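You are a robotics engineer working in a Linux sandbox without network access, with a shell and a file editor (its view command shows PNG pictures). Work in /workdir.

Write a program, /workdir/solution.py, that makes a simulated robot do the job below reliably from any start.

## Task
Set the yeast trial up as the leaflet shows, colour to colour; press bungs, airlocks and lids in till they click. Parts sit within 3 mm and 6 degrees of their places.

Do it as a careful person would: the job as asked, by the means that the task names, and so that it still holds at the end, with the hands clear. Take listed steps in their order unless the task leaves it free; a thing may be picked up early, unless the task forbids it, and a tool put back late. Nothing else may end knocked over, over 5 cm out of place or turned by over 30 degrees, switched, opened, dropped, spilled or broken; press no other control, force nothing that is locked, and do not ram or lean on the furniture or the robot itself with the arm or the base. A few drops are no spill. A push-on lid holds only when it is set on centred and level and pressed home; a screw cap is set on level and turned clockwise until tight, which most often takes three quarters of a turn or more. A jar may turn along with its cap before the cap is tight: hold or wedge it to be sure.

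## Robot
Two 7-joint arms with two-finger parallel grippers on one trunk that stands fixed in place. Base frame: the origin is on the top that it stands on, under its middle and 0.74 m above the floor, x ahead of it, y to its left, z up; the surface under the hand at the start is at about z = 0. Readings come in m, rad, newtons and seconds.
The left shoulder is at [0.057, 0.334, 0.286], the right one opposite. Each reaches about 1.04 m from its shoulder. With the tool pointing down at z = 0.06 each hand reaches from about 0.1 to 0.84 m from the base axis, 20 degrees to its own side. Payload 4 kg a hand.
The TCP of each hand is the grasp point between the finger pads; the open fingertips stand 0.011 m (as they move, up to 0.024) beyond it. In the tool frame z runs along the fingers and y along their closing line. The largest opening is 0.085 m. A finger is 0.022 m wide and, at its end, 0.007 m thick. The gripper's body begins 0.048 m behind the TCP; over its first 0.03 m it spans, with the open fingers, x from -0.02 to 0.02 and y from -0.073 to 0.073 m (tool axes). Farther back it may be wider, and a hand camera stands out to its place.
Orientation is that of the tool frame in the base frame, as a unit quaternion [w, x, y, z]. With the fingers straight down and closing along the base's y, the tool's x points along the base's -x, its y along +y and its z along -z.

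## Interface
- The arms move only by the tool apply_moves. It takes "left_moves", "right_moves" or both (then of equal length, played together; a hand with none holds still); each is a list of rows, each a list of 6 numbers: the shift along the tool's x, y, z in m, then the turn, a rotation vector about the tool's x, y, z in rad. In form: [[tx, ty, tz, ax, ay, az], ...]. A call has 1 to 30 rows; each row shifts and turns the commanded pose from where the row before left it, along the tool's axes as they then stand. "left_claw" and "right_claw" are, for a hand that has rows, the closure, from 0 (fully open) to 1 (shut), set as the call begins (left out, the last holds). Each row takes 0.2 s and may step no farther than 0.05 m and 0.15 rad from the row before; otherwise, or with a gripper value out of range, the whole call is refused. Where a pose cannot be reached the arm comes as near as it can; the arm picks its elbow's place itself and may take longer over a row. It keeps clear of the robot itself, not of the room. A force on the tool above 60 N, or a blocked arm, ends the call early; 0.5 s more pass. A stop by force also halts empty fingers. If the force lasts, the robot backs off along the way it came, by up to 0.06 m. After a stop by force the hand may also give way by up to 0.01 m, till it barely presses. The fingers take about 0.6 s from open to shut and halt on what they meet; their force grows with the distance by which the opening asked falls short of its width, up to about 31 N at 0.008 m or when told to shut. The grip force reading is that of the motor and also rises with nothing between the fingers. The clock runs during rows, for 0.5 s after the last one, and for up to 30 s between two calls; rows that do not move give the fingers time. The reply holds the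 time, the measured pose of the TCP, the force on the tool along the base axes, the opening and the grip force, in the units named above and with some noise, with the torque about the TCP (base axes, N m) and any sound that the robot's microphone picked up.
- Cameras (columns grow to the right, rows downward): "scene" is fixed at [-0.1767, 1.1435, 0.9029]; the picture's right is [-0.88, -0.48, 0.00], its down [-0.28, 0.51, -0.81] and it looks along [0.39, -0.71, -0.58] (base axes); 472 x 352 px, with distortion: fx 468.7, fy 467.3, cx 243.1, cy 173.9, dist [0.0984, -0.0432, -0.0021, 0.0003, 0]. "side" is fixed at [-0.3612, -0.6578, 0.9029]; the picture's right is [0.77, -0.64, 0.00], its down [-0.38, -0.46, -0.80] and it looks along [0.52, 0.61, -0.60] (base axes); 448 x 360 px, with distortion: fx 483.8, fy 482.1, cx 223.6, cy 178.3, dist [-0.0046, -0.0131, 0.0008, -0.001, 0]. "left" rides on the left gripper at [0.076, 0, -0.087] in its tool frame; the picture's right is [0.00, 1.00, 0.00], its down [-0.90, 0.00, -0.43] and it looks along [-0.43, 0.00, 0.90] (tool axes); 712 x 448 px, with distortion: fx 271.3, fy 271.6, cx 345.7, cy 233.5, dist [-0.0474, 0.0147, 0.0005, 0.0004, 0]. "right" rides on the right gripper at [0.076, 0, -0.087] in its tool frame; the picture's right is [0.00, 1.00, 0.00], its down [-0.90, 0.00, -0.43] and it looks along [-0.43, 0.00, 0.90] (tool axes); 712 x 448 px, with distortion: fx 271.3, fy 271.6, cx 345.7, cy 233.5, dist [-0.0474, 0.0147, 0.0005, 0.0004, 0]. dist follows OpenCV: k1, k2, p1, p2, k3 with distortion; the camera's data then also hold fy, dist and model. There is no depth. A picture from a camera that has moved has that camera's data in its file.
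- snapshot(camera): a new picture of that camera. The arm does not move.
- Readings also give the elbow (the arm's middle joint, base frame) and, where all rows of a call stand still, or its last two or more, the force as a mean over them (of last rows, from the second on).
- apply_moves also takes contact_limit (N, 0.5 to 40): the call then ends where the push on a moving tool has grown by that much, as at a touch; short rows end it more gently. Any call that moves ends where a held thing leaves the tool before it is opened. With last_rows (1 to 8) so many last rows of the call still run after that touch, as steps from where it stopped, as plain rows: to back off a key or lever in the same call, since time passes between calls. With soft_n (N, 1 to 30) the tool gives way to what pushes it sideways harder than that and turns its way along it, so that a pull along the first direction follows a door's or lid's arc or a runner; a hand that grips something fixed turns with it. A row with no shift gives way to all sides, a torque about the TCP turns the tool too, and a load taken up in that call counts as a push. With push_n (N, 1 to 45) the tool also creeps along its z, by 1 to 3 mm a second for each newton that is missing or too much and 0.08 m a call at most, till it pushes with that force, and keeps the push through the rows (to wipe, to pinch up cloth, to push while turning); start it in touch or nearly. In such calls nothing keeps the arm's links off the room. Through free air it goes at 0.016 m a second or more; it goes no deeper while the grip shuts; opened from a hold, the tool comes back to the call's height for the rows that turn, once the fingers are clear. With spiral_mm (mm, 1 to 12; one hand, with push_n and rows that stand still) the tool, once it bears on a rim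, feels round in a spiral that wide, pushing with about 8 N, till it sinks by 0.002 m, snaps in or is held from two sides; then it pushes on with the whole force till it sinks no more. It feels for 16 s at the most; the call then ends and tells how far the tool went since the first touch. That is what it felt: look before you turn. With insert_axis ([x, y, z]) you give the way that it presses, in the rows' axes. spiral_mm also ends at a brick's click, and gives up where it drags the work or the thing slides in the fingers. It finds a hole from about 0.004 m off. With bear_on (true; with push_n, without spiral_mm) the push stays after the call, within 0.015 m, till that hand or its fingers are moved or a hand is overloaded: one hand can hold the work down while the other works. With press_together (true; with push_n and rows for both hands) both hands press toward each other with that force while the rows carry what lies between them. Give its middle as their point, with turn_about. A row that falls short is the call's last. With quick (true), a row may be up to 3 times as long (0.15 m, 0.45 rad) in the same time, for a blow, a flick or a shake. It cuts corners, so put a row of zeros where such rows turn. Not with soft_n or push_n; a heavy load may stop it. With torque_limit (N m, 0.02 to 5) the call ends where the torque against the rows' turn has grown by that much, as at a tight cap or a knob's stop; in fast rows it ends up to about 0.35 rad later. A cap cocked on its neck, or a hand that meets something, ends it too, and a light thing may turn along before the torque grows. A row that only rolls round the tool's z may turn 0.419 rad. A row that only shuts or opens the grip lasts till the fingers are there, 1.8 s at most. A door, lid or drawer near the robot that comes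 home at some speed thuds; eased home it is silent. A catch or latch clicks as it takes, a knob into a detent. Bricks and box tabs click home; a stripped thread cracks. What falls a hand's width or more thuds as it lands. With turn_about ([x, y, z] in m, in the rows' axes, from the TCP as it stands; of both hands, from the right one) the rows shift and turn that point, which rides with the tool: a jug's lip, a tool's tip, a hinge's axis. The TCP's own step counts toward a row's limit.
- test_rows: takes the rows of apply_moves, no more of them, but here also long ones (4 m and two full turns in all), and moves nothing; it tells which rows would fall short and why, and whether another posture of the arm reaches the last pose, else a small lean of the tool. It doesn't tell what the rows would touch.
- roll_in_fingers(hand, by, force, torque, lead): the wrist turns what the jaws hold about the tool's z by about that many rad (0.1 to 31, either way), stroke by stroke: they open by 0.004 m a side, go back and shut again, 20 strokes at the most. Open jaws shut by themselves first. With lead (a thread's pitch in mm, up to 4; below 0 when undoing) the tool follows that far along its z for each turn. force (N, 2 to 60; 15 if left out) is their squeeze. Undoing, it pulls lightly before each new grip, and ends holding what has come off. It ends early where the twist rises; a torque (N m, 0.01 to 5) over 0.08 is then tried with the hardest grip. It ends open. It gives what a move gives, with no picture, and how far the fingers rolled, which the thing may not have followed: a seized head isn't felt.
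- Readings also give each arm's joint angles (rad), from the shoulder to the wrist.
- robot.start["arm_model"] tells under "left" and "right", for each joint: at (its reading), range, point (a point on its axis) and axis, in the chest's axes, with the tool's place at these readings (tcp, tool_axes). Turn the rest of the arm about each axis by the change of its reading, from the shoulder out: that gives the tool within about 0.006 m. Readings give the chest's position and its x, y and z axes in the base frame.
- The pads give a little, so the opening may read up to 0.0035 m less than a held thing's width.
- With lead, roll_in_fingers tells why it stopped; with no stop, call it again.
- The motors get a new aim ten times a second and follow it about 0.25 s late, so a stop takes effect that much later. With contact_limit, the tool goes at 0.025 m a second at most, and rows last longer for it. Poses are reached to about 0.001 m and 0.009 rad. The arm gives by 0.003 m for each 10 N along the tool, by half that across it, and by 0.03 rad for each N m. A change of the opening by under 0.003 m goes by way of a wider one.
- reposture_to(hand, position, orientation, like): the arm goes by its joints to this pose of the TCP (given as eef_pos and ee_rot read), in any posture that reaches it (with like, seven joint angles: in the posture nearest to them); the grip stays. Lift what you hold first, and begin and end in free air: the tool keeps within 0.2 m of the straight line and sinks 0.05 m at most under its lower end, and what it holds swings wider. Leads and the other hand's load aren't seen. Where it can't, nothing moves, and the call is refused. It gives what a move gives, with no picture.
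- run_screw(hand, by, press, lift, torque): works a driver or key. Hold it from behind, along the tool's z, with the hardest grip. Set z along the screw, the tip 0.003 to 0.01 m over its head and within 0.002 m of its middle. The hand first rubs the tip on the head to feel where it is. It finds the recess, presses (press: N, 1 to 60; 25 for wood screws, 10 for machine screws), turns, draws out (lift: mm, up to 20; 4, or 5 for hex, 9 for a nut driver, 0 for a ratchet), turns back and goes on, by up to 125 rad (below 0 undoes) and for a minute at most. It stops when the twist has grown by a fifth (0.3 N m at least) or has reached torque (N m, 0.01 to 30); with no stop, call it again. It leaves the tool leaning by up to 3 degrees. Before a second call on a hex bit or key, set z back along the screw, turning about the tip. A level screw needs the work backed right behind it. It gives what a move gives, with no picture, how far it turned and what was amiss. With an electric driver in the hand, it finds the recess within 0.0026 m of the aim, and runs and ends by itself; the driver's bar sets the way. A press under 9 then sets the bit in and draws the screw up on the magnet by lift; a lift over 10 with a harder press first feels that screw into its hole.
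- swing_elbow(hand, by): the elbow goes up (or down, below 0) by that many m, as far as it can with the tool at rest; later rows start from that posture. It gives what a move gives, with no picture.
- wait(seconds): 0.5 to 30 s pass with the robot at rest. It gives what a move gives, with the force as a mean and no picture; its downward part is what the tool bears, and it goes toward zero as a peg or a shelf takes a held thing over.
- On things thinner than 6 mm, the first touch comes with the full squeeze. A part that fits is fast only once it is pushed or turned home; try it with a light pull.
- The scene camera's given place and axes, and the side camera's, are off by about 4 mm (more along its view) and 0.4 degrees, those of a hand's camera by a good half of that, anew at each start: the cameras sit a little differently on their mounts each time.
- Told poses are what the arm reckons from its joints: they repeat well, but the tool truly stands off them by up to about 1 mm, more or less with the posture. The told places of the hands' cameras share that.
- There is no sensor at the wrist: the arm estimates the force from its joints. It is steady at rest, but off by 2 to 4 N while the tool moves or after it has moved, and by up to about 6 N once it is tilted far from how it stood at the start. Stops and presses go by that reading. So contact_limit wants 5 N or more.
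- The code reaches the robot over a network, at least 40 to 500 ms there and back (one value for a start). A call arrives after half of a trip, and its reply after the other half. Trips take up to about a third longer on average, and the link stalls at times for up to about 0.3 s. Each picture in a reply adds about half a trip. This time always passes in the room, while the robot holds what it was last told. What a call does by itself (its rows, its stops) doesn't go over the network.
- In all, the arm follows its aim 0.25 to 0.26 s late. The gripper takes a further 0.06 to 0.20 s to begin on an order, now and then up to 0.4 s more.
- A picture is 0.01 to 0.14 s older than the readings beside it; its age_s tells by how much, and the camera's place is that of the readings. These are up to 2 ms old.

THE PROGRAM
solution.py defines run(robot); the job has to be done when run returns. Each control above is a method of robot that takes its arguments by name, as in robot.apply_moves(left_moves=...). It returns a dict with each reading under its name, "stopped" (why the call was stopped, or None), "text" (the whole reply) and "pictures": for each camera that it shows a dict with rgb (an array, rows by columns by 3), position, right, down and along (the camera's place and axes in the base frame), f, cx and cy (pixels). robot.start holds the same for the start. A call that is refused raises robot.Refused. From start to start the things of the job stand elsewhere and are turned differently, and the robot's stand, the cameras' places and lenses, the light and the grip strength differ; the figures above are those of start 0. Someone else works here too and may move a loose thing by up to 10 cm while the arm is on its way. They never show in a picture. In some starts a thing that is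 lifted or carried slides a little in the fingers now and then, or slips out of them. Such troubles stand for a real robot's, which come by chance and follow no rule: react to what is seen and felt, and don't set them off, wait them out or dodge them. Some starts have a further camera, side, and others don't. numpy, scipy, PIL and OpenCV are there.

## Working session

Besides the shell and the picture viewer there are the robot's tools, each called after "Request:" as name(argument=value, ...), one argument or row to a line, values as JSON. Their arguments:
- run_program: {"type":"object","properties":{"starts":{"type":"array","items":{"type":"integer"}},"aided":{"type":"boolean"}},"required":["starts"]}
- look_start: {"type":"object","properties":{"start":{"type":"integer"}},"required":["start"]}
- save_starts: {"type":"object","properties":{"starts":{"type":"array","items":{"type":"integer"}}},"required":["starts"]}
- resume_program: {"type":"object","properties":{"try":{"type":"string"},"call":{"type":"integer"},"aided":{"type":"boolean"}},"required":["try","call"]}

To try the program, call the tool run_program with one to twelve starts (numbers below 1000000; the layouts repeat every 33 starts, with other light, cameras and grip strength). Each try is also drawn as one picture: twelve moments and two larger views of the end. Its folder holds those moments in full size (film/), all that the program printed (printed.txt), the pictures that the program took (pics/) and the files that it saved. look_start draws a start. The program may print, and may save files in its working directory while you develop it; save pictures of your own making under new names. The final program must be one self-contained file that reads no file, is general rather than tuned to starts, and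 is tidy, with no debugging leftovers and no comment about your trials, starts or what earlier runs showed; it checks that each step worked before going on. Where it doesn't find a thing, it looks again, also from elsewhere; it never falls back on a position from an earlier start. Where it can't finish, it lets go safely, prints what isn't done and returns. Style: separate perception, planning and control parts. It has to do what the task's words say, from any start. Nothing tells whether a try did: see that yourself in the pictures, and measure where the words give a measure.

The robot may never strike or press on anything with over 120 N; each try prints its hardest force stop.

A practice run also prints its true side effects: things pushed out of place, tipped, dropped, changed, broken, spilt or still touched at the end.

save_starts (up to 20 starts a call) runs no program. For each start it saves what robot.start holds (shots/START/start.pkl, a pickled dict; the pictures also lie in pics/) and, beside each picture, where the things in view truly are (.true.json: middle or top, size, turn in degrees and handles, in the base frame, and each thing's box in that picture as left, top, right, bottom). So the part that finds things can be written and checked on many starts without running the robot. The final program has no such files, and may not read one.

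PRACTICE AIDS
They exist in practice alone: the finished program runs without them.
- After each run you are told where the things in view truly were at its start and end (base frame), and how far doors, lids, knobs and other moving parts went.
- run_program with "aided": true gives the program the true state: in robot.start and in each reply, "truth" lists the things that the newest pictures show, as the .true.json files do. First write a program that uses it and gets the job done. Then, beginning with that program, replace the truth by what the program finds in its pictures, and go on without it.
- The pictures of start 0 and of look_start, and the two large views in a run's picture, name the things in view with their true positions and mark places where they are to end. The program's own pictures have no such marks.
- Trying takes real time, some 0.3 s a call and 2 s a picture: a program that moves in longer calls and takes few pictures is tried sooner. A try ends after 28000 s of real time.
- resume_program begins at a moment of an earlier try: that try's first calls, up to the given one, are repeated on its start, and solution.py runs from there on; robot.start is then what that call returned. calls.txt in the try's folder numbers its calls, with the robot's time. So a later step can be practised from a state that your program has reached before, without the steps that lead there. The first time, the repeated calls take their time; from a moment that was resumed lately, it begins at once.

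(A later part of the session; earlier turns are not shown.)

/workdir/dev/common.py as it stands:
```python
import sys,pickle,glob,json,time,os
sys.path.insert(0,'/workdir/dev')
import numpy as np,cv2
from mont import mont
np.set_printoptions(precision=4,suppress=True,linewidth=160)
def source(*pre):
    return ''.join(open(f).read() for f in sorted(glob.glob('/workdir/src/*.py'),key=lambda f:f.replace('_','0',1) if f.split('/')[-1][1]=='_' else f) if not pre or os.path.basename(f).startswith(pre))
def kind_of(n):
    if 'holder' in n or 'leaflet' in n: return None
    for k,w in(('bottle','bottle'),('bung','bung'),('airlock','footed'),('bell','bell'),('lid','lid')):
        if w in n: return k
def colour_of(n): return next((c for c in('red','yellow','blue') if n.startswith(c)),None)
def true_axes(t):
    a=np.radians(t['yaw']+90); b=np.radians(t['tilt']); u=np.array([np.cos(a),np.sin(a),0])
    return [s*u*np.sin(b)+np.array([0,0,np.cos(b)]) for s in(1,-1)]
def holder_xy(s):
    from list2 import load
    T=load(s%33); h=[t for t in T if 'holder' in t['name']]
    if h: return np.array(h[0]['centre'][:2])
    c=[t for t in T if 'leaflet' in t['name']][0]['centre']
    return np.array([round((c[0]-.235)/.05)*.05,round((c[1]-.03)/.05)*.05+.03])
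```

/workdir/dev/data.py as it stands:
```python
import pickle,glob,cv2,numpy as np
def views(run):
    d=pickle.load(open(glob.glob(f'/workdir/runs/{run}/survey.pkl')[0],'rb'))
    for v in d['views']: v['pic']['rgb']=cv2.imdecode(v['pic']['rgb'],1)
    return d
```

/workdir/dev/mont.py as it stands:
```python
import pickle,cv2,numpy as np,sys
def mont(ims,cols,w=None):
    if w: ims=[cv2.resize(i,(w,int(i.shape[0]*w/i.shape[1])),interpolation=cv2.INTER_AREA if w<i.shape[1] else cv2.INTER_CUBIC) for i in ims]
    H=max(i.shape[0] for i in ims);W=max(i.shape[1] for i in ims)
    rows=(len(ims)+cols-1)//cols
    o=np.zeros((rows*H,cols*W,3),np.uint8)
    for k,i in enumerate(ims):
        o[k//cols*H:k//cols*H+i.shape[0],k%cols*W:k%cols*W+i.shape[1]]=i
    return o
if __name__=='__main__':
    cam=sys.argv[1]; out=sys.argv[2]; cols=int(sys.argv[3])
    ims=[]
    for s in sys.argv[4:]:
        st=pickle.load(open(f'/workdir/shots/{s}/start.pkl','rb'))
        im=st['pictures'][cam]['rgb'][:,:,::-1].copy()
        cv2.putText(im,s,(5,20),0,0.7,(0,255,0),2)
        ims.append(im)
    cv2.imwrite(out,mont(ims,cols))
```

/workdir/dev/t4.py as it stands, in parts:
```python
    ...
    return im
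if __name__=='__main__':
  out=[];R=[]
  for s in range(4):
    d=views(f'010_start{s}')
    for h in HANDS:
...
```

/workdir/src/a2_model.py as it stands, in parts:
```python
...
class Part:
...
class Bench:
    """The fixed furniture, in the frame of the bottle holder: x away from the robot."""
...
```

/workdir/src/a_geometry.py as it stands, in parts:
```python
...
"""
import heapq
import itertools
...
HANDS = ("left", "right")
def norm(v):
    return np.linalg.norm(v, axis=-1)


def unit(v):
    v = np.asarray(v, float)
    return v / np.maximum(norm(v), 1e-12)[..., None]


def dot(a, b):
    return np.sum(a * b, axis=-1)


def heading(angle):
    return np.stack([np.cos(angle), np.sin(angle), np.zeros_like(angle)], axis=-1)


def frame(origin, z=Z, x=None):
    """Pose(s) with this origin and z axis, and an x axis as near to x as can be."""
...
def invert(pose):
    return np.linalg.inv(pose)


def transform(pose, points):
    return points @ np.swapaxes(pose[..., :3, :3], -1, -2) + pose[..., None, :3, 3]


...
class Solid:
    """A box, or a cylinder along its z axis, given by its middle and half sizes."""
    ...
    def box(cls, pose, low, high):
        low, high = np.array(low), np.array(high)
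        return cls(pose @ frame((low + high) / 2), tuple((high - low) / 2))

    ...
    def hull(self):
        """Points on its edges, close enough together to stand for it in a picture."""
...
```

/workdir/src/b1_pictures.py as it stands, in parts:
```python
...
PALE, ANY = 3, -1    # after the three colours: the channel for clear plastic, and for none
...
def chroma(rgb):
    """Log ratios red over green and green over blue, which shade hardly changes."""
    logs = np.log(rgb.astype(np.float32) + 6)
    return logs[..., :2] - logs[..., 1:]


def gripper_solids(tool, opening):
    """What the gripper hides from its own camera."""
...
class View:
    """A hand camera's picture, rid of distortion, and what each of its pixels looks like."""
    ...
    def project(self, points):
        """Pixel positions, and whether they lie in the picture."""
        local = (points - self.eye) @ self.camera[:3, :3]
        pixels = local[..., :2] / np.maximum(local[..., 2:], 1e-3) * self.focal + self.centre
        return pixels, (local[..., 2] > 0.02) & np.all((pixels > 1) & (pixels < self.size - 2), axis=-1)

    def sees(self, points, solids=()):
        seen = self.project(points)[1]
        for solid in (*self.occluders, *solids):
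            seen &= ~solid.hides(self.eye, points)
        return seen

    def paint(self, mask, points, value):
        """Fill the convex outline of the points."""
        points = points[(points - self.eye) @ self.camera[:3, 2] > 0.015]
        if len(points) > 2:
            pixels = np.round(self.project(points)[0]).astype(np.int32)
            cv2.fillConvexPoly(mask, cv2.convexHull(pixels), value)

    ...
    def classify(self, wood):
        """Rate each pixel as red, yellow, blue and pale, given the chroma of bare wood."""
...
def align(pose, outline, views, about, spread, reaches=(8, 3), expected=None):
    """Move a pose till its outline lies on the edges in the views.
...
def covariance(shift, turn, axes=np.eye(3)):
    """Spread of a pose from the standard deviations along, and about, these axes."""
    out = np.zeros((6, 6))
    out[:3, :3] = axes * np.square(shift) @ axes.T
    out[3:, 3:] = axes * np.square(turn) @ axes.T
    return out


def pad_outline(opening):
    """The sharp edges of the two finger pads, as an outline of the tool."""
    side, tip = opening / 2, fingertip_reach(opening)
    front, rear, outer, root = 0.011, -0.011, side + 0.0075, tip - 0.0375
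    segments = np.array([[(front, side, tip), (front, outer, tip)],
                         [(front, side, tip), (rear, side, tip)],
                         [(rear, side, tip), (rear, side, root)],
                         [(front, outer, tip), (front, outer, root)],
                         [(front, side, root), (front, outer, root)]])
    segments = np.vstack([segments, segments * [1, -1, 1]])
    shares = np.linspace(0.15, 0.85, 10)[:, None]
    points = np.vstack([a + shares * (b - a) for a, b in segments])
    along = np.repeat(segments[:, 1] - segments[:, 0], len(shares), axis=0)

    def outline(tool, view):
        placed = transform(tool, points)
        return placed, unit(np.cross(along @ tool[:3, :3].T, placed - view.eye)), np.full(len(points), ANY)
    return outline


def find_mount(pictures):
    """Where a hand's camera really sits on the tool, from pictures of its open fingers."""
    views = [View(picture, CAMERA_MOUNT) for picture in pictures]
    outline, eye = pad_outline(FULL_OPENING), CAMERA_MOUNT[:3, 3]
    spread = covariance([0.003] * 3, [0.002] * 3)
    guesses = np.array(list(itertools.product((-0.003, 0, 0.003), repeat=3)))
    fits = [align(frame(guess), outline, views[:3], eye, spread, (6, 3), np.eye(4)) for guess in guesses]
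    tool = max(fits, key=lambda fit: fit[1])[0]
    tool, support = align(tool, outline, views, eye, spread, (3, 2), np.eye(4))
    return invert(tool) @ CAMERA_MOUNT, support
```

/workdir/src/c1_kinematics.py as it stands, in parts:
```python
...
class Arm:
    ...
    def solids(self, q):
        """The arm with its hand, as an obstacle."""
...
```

View /workdir/dev/a.png

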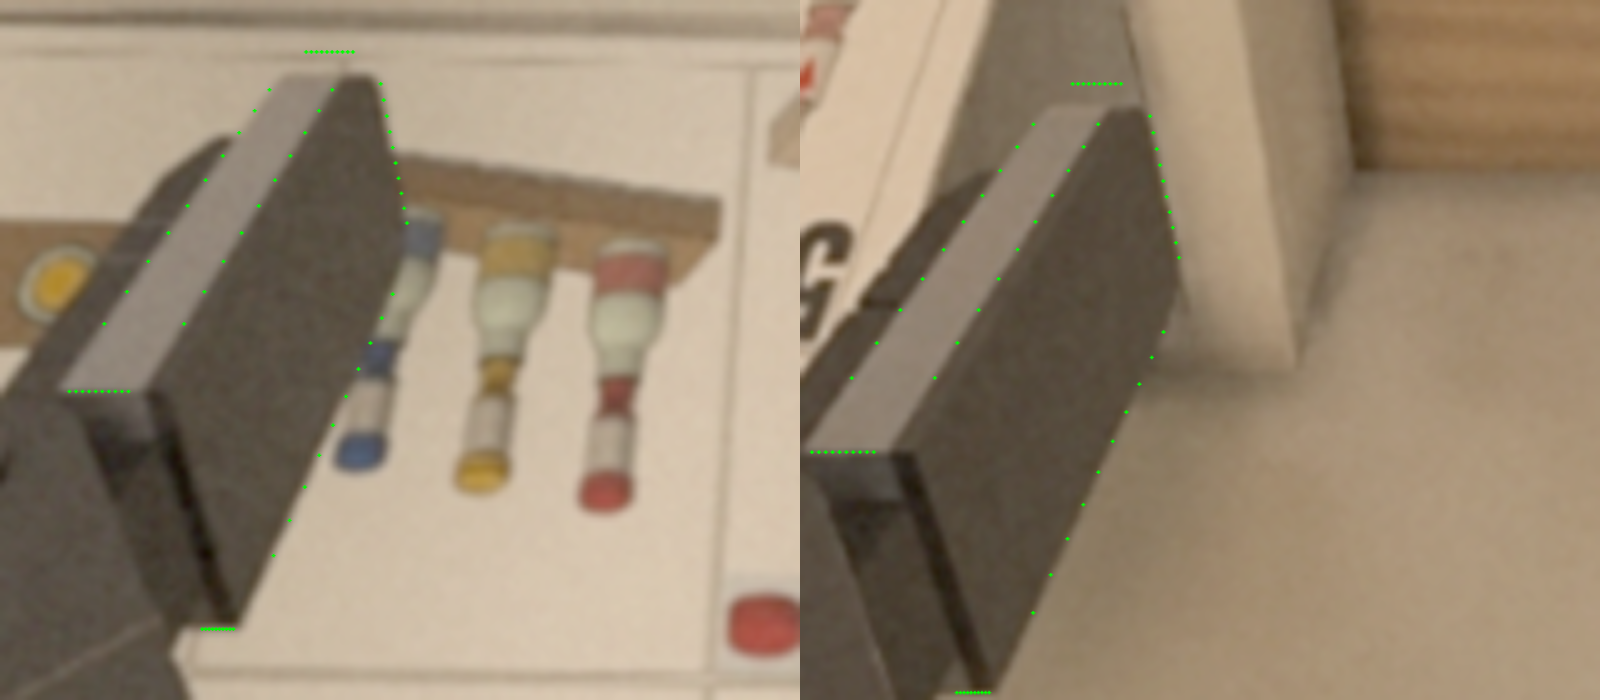

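```bash
cd /workdir/src && python3 - <<'E'
s=open('b1_pictures.py').read()
a=s.index('def pad_outline'); b=s.index('def find_mount')
s=s[:a]+'''def pad_outline(tool, view):
    """The sharp edges of the two pads of the open gripper, as an outline of the tool."""
    front, rear, tip, root = 0.011, -0.0108, 0.011, -0.0263
    face, seam, back = 0.0426, 0.0442, 0.0493
    segments = np.array([[(front, face, tip), (rear, face, tip)],
                         [(rear, face, tip), (rear, face, root)],
                         [(front, seam, tip), (front, seam, root)],
                         [(front, back, tip), (front, back, root)],
                         [(front, seam, root), (front, back, root)],
                         [(rear, face, root), (rear, face + 0.003, root)]])
    a, b = transform(tool, np.vstack([segments, segments * [1, -1, 1]])).transpose(1, 0, 2)
    points = a + np.linspace(0.2, 0.85, 10)[:, None, None] * (b - a)
    outward = unit(np.cross(b - a, points - view.eye))
    return points.reshape(-1, 3), outward.reshape(-1, 3), np.full(points.size // 3, ANY)


'''+s[b:]
s=s.replace("    outline, eye = pad_outline(FULL_OPENING), CAMERA_MOUNT[:3, 3]\n","    eye = CAMERA_MOUNT[:3, 3]\n").replace("align(frame(guess), outline,","align(frame(guess), pad_outline,").replace("align(tool, outline,","align(tool, pad_outline,")
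open('b1_pictures.py','w').write(s)
E
cat > b2_finding.py <<'E'
def part_outline(kind, colour, solids=()):
    """The outline function of a part: its silhouette, creases and changes of surface."""
    shape = SHAPES[kind]
    heights, radii, normals = shape.heights, shape.radii, shape.normals
    tint = COLOURS.index(colour) if colour else PALE
    channels = np.array([{"tint": tint, "label": tint, "clear": PALE, "hole": ANY}[surface]
                         for surface in shape.surfaces])
    counts = np.maximum(12, (2 * np.pi * radii / 0.0025).astype(int))
    ring = np.repeat(np.arange(1, len(radii) - 1), counts[1:-1])
    ring_angles = np.concatenate([np.arange(count) * 2 * np.pi / count for count in counts[1:-1]])
    bend = normals[ring - 1, 0] * normals[ring, 1] - normals[ring - 1, 1] * normals[ring, 0]
    counts = np.ceil(np.diff(heights) / 0.0025).astype(int)
    face = np.repeat(np.arange(len(counts)), counts)
    share = np.concatenate([(np.arange(count) + 0.5) / max(count, 1) for count in counts])

    def outline(pose, view):
        local = frame(pose[:3, 3], pose[:3, 2], view.eye - pose[:3, 3] + 1e-6)
        eye = transform(invert(local), view.eye[None])[0]

        # Rings, where a face toward the camera meets one away from it, or an unlike one.
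        radial = heading(ring_angles)
        on_rings = radii[ring, None] * radial + heights[ring, None] * Z
        below, above = (normals[k, :1] * radial + normals[k, 1:] * Z for k in (ring - 1, ring))
        sight = unit(eye - on_rings)
        lower, upper = dot(below, sight), dot(above, sight)
        rim = (lower * upper < 0) & (bend > 0.05)
        both = np.minimum(lower, upper) > 0.1
        seam = both & (channels[ring - 1] != channels[ring])
        crease = both & ~seam & (bend > 0.6)
        upper_counts = np.where(rim, upper > 0, channels[ring] == tint)
        side = np.where(rim[:, None], below + above,
                        np.cross(np.cross(Z, radial), above) * np.where(upper_counts, 1, -1)[:, None])
        across = unit(np.cross(np.cross(Z, radial), sight))
        across *= np.sign(dot(across, side))[:, None]
        kinds = np.where(crease, ANY, np.where(upper_counts, channels[ring], channels[ring - 1]))
        keep = rim | seam | crease
        found = [(on_rings[keep], across[keep], kinds[keep])]

        # Lines along the faces, where the line of sight grazes them.
        height = heights[face] + share * np.diff(heights)[face]
        radius = radii[face] + share * np.diff(radii)[face]
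        cosine = (radius - normals[face, 1] / normals[face, 0] * (eye[2] - height)) / max(eye[0], 1e-6)
        keep = np.abs(cosine) < 0.98
        for sign in (-1, 1):
            radial = heading(sign * np.arccos(cosine[keep]))
            found.append((radius[keep, None] * radial + height[keep, None] * Z,
                          normals[face[keep], :1] * radial + normals[face[keep], 1:] * Z,
                          channels[face[keep]]))
        points, outward, kinds = (np.concatenate(column) for column in zip(*found))

        rays = points + np.arange(0.003, shape.length, 0.005)[:, None, None] * unit(eye - points)
        inside = norm(rays[..., :2]) < np.interp(rays[..., 2], heights, radii) - 0.0007
        points = transform(local, points)
        keep = ~inside.any(axis=0) & view.sees(points, solids)
        return points[keep], outward[keep] @ local[:3, :3].T, kinds[keep]
    return outline


def holes_outline(solids=()):
    """The outline function of the holder: the rims of its three holes."""
    radial = np.tile(heading(np.arange(48) * np.pi / 24), (3, 1))
    rims = (Bench.HOLE_RADIUS * radial + Bench.HOLDER_TOP * Z
            + np.repeat([-1, 0, 1], 48)[:, None] * Bench.HOLE_PITCH * Y)

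    def outline(pose, view):
        points, outward = transform(pose, rims), radial @ pose[:3, :3].T
        sight = unit(points - view.eye)
        outward = unit(np.cross(np.cross(Z, outward), sight))
        keep = view.sees(points, solids)
        return points[keep], outward[keep], np.full(keep.sum(), ANY)
    return outline


class Evidence:
    """What a set of views shows at points in space, leaving out what is explained already."""

    def __init__(self, views, shown, hidden):
        self.views = list(views)
        self.masks = [view.area(shown, hidden) for view in self.views]

    def explain(self, solids):
        for view, mask in zip(self.views, self.masks):
            for solid in solids:
                view.paint(mask, solid.hull(), 0)

    def samples(self, points):
        """For each view that has any of the points: it, their looks (0 to 1) and weights."""
        for view, mask in zip(self.views, self.masks):
            pixels, inside = view.project(points)
            if inside.any():
                column, row = np.moveaxis(np.round(pixels * inside[..., None]).astype(int), -1, 0)
                offset = points - view.eye
                yield (view, view.looks[row, column] / np.float32(255),
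                       inside * mask[row, column] * (0.3 ** 2 / dot(offset, offset)) ** 1.5)

    def mean_looks(self, points):
        total, weight = np.zeros(points.shape[:-1] + (4,)), np.full(points.shape[:-1], 0.02)
        for _, looks, weights in self.samples(points):
            total += looks * weights[..., None]
            weight += weights
        return total / weight[..., None]

    def match(self, kind, poses):
        """How well a part fits at these poses (-1 to 1), for each of the three colours."""
        points, normals, areas, surfaces = surface_samples(kind)
        points, normals = transform(poses, points), normals @ np.swapaxes(poses[:, :3, :3], 1, 2)
        total, weight = np.zeros((len(poses), 3)), np.full((len(poses), 1), 0.01)
        for view, looks, weights in self.samples(points):
            weights = weights * areas * np.maximum(dot(normals, unit(view.eye - points)), 0)
            own, pale = looks[..., :PALE], looks[..., PALE:]
            fit = np.where(surfaces == "tint", own, np.where(
                surfaces == "label", np.maximum(own, 0.6 * pale), np.maximum(pale, 0.45 * own)))
            total += np.einsum("ns,nsc->nc", weights, 2 * fit - 1)
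            weight += weights.sum(axis=1, keepdims=True)
        return total / weight


@functools.cache
def surface_samples(kind):
    """Points spread over a part, with their normals, shares of its area and surfaces."""
    shape = SHAPES[kind]
    spacing = np.sqrt(shape.radius * (shape.length + shape.radius) / 22)
    rows = []
    for k, surface in enumerate(shape.surfaces):
        rise, spread = np.diff(shape.heights)[k], np.diff(shape.radii)[k]
        area = np.hypot(rise, spread) * np.pi * (2 * shape.radii[k] + spread)
        count = int(np.ceil(area / spacing ** 2 * (2 if surface == "tint" and kind == "airlock" else 1)))
        for i in range(count * (surface != "hole")):
            share, radial = (i + 0.5) / count, heading(np.array(i * 2.399963))
            radius = shape.radii[k] + share * spread
            rows.append((radius * radial + (shape.heights[k] + share * rise) * Z,
                         shape.normals[k, 0] * radial + shape.normals[k, 1] * Z,
                         area / count * radius / (shape.radii[k] + spread / 2), surface))
    points, normals, areas, surfaces = (np.array(column) for column in zip(*rows))
    return points, normals, areas / areas.sum(), surfaces[:, None]


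def grid(low, high, step):
    x, y = np.meshgrid(np.arange(low[0], high[0], step), np.arange(low[1], high[1], step), indexing="ij")
    return np.stack([x, y, np.zeros_like(x)], axis=-1)


def wood_chroma(views):
    """The chroma of the table top, which takes up most of what lies ahead of the robot."""
    points = grid((0.14, -0.45), (0.46, 0.45), 0.008).reshape(-1, 3)
    samples = []
    for view in views:
        column, row = np.round(view.project(points[view.sees(points)])[0]).astype(int).T
        samples.append(chroma(view.rgb[row, column]))
    return np.median(np.concatenate(samples), axis=0)


def find_bench(views):
    """Look for three pale hole floors in a row with wood around them."""
    step = 0.004
    points = grid((0.1, -0.6), (0.7, 0.6), step)
    evidence = Evidence(views, [Solid.box(np.eye(4), (0, -0.8, -0.01), (0.8, 0.8, 0))], [])
    pale = evidence.mean_looks(points + Bench.HOLE_FLOOR * Z)[..., PALE].astype(np.float32)
    distance = norm(grid((-0.05, -0.05), (0.052, 0.052), step)[:25, :25] + [0.002, 0.002, 0])
    disc, ring = distance < 0.024, (distance > 0.036) & (distance < 0.05)
    holes = cv2.filter2D(pale, -1, (disc / disc.sum() - 1.5 * ring / ring.sum()).astype(np.float32))
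    candidates = []
    for yaw in np.radians(np.arange(-30, 31, 3)):
        dx, dy = heading(yaw + np.pi / 2)[:2] * Bench.HOLE_PITCH / step
        row = [cv2.warpAffine(holes, np.array([[1, 0, k * dy], [0, 1, k * dx]]), holes.shape[::-1])
               for k in (-1, 0, 1)]
        score = np.mean(row, axis=0) + np.min(row, axis=0)
        best = np.unravel_index(score.argmax(), score.shape)
        candidates.append((score[best], frame(points[best], Z, heading(yaw))))
    score, pose = max(candidates, key=lambda candidate: candidate[0])
    near = [view for view in views if norm(view.eye - pose[:3, 3]) < 0.52]
    pose, support = align(pose, holes_outline(), near, 0.05 * Z,
                          covariance([0.01, 0.01, 1e-5], [1e-5, 1e-5, 0.05]), (6, 3, 2))
    return Bench(pose) if score > 0.2 and support > 0.25 else None


def resting_poses(kind, bench, points, yaws=None):
    """Poses of a part with its middle over these points: upright, or lying along the yaws."""
    shape = SHAPES[kind]
    if yaws is None:
        return frame(points * [1, 1, 0] + bench.height(points)[:, None] * Z)
    axes = heading(yaws)
    bearing = points + axes * shape.length * {"airlock": 0.13, "bottle": -0.1}.get(kind, 0)
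    middles = points * [1, 1, 0] + (bench.height(bearing) + shape.radius)[:, None] * Z
    return frame(middles - axes * shape.length / 2, axes, Z)


class Search:
    """Finds loose parts on the table, the largest first."""

    LEAST_MATCH = {"bottle": 0.2, "airlock": 0.15, "lid": 0.2, "bung": 0.2, "bell": 0.0}

    def __init__(self, views, bench, known, around=None, radius=1.0):
        self.bench, self.views = bench, views
        self.solids = [solid for part in known for solid in part.solids()]
        self.evidence = Evidence(views, [bench.table], [bench.holder, *bench.stand, *self.solids])
        low, high = np.array(bench.TABLE)
        self.points = transform(bench.pose, grid(low, high, 0.007).reshape(-1, 3))
        if around is not None:
            self.points = self.points[norm((self.points - around)[:, :2]) < radius]
        self.random = np.random.default_rng(0)

    def _guesses(self, kind):
        """Rows of x, y and yaw, which is NaN for upright, wherever there is more than wood."""
        shape, rows = SHAPES[kind], []
        for lying in (False, True)[:1 if kind == "lid" else 2]:
            height = shape.radius if lying else shape.length * 0.6
            points = self.points + (self.bench.height(self.points) + height)[:, None] * Z
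            filled = self.evidence.mean_looks(points)[:, :3 if kind in ("lid", "bung") else 4].sum(axis=1)
            order = np.argsort(-filled)[:np.sum(filled > 0.4)]
            spots = points[order[::3 if kind == "bottle" else 1][:500], :2]
            yaws = np.arange(10) * np.pi / 5 if lying else [np.nan]
            rows += [np.column_stack([spots, np.full(len(spots), yaw)]) for yaw in yaws]
        return np.vstack(rows)

    def _poses(self, kind, rows):
        points, upright = rows * [1, 1, 0], np.isnan(rows[:, 2])
        points[:, 2] = 0
        return np.where(upright[:, None, None], resting_poses(kind, self.bench, points),
                        resting_poses(kind, self.bench, points, np.nan_to_num(rows[:, 2])))

    def _match(self, kind, rows):
        return np.vstack([self.evidence.match(kind, self._poses(kind, rows[k:k + 400]))
                          for k in range(0, len(rows), 400)])

    def _climb(self, kind, row, channel):
        for scale in (1, 0.6, 0.3):
            rows = row + self.random.normal(size=(30, 3)) * [0.004, 0.004, 0.2] * scale
            rows[0] = row
            scores = self._match(kind, rows)[:, channel]
            row = rows[scores.argmax()]
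        return scores.max(), row

    def find(self, kind, colours):
        """The parts of this kind that are to be seen, one at the most for each colour given."""
        rows, colours, found = self._guesses(kind), list(colours), []
        scores = self._match(kind, rows) if len(rows) else None
        while colours and len(rows):
            channels = np.array([COLOURS.index(colour) if colour else 0 for colour in colours])
            best = scores[:, channels].max(axis=1)
            trials = []
            for group in (np.isnan(rows[:, 2]), ~np.isnan(rows[:, 2])):
                for k in np.flatnonzero(group)[np.argsort(-best[group])[:3]]:
                    choice = scores[k, channels].argmax()
                    trials.append((*self._climb(kind, rows[k], channels[choice]), choice))
            score, row, choice = max(trials, key=lambda trial: trial[0])
            if score < self.LEAST_MATCH[kind]:
                break
            part = Part(kind, colours.pop(choice), self._poses(kind, row[None])[0], views=list(self.views))
            part.score = score
            part.pose, part.support = settle(part, self.views, self.bench, self.solids)
            found.append(part)
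            self.solids += part.solids()
            self.evidence.explain(part.solids())
            near = norm(rows[:, :2] - part.middle[:2]) < part.shape.length + 0.05
            scores[near] = self._match(kind, rows[near]) if near.any() else 0
        return found


def settle(part, views, bench, solids, reaches=(6, 3, 2)):
    """Fit a loose part to the edges in the views, and let it rest on what is under it."""
    shape = part.shape
    views = sorted((view for view in views if view.sees(part.middle[None])[0]),
                   key=lambda view: norm(view.eye - part.middle))[:4]
    outline = part_outline(part.kind, part.colour, [bench.holder, *bench.stand, *bench.sockets, *solids])
    middle = shape.length / 2 * Z
    lean = 0.3 if part.kind == "lid" else 0.08
    pose, support = align(part.pose, outline, views, middle,
                          covariance([0.01, 0.01, 0.004], [lean, lean, 0.3]), reaches)
    return pose, support


E
sed -i 's/^import heapq/import functools\nimport heapq/' a_geometry.py
cd ..; cat > dev/pt.py <<'E'
from common import *
from data import views as loadviews
def evaluate(G,parts,truth):
    "per true thing: position error mm, axis error deg"
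    out=[];left=list(parts)
    for t in truth:
        k=kind_of(t['name'])
        if not k: continue
        c=[p for p in left if p.kind==k and p.colour==colour_of(t['name'])]
        if not c: out.append((t,None,None,None)); continue
        p=min(c,key=lambda p:np.linalg.norm(p.middle-t['centre'])); e=(p.middle-t['centre'])*1000
        if k!='bell' or np.linalg.norm(e)<30: left.remove(p)
        out.append((t,p,e,np.degrees(min(G['angle_between'](p.axis,a) for a in true_axes(t)))))
    return out
def overlay(G,v,parts,k=2,box=None,extra=()):
    x0,y0,x1,y1=box or (0,0,712,448)
    im=cv2.resize((255*(v.rgb[y0:y1,x0:x1,::-1]/255.)**.75).astype(np.uint8),None,fx=k,fy=k,interpolation=cv2.INTER_CUBIC)
    for o,T in [(G['part_outline'](p.kind,p.colour),p.pose) for p in parts]+list(extra):
        P,m,ch=o(T,v)
        for u,w,c in zip((v.project(P)[0]-[x0,y0]+.5)*k-.5,(v.project(P+m*.001)[0]-[x0,y0]+.5)*k-.5,ch):
            col=[(0,255,0),(255,0,0),(0,255,255),(255,0,255),(255,255,255)][c]
            cv2.circle(im,tuple(np.round(u*16).astype(int).tolist()),14 if k>2.5 else 8,col,-1,cv2.LINE_AA,4)
    return im
E
cat > dev/t7.py <<'E'
from pt import *
exec(source('a','b','c1')); G=globals()
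def build(d):
    A={h:Arm(d['start'],h) for h in HANDS}; V=[]
    for h in HANDS:
        L=[v for v in d['views'] if v['hand']==h]; M,sup=find_mount([v['pic'] for v in L]); W=[]
        for v in L:
            p=v['pic']; tool=frame(p['position'],p['along'],p['right'])@invert(CAMERA_MOUNT)
            if os.environ.get('TOOL'): tool[:3,3]=v['tool'][:3,3]
            o=[x for x in HANDS if x!=h][0]
            W.append(View(p,tool@M,gripper_solids(tool,v['width'])+CAMERA_POST+[A[x].column() for x in HANDS]+A[o].solids(v['joints'][o])+A[h].solids(v['joints'][h])[:1]))
        w=wood_chroma(W)
        for v in W: v.classify(w)
        V+=W
    return V
if __name__=='__main__':
  for s in sys.argv[1:]:
    d=loadviews(f'010_start{s}'); t0=time.time(); V=build(d); t1=time.time(); B=find_bench(V); t2=time.time()
    print(s,'bench',(B.pose[:2,3]-holder_xy(int(s)))*1000,np.degrees(B.pose[1,0]).round(2))
    S=Search(V,B,[]); parts=[]
    for k in('bottle','airlock','lid','bung','bell'): parts+=S.find(k,COLOURS if k!='bell' else [None]*3)
    print('time',np.diff([t0,t1,t2,time.time()]))
    for t,p,e,a in evaluate(G,parts,d['views'][0]['truth']):
        print('  ',t['name'][:18].ljust(18),t['tilt'],*(('MISSED',) if p is None else (e.round(1),round(a,1),round(p.score,2),round(p.support,2))))
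  cv2.imwrite('dev/a.png',mont([overlay(G,V[i],parts,1.35,(0,0,712,330),[(holes_outline(),B.pose)]) for i in(3,4,6,7,8,9)],2))
E
rm -f dev/a.png; python3 dev/t7.py 0 3
```

```text
0 bench [-0.8727  0.7524] 0.11
time [ 0.7416  0.2528 10.8438]
   red-labelled trial 90 [-2.2  0.7 -0.6] 6.4 0.75 0.4
   airlock bell       0 [-0.7  0.7 -1.2] 0.2 0.4 0.59
   yellow-labelled tr 0 [-0.5  0.6 -3.8] 1.0 0.22 0.43
   airlock bell       0 [-0.9  0.7 -1.2] 0.7 0.42 0.58
   blue-labelled tria 0 [-0.9  1.2 -3.2] 0.3 0.83 0.43
   airlock bell       0 [ 0.9  0.7 -2.3] 0.5 0.7 0.9
   red bung           0 [-0.4  2.4  0.3] 1.1 0.86 0.5
   red-footed airlock 90 [-0.7  1.1 -0.9] 1.6 0.83 0.67
   red airlock lid    26 [-0.8  1.5 -4.7] 12.4 0.74 0.43
   yellow bung        0 [-0.3  0.7 -0.3] 2.1 0.97 0.65
   yellow-footed airl 0 [ 0.9  0.9 -2.1] 0.4 0.65 0.65
   yellow airlock lid 0 [-0.8  0.9 -0.5] 0.2 0.86 0.56
   blue bung          0 [-0.9  1.1 -0.3] 2.9 0.75 0.56
   blue-footed airloc 90 [-0.5  0.5 -0.4] 1.8 0.78 0.61
   blue airlock lid   32 [-0.1  0.9 -6.9] 27.6 0.42 0.35
3 bench [0.7239 1.7495] -0.12
time [ 0.7502  0.2417 10.0309]
   red-labelled trial 0 [ 0.2  1.3 -1.5] 0.2 0.7 0.46
   airlock bell       0 [-156.4  405.2  -20. ] 89.5 0.39 0.06
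   yellow-labelled tr 90 MISSED
   airlock bell       0 [135.5 -81.9 -13.1] 1.1 0.7 0.75
   blue-labelled tria 0 [-0.   1.1 -2.1] 0.3 0.78 0.41
   airlock bell       0 [ 1.5  1.1 -1.1] 1.1 0.7 0.75
   red bung           0 [ 1.2  0.2 -0.3] 1.1 0.92 0.74
   red-footed airlock 0 [ 1.5  0.5 -1.3] 0.4 0.54 0.55
   red airlock lid    0 [ 1.3  0.9 -0.9] 2.6 0.86 0.6
   yellow bung        0 [ 2.   0.9 -0.4] 2.6 0.96 0.61
   yellow-footed airl 90 [ 0.4  1.2 -1.1] 1.9 0.85 0.61
   yellow airlock lid 30 [ 0.9  1.7 -6.7] 25.0 0.7 0.4
   blue bung          0 [ 1.3  0.5 -0.4] 0.9 0.64 0.65
   blue-footed airloc 90 [ 0.4  1.4 -0.9] 1.9 0.79 0.66
   blue airlock lid   0 [ 0.   0.3 -2.8] 4.9 0.75 0.64
```

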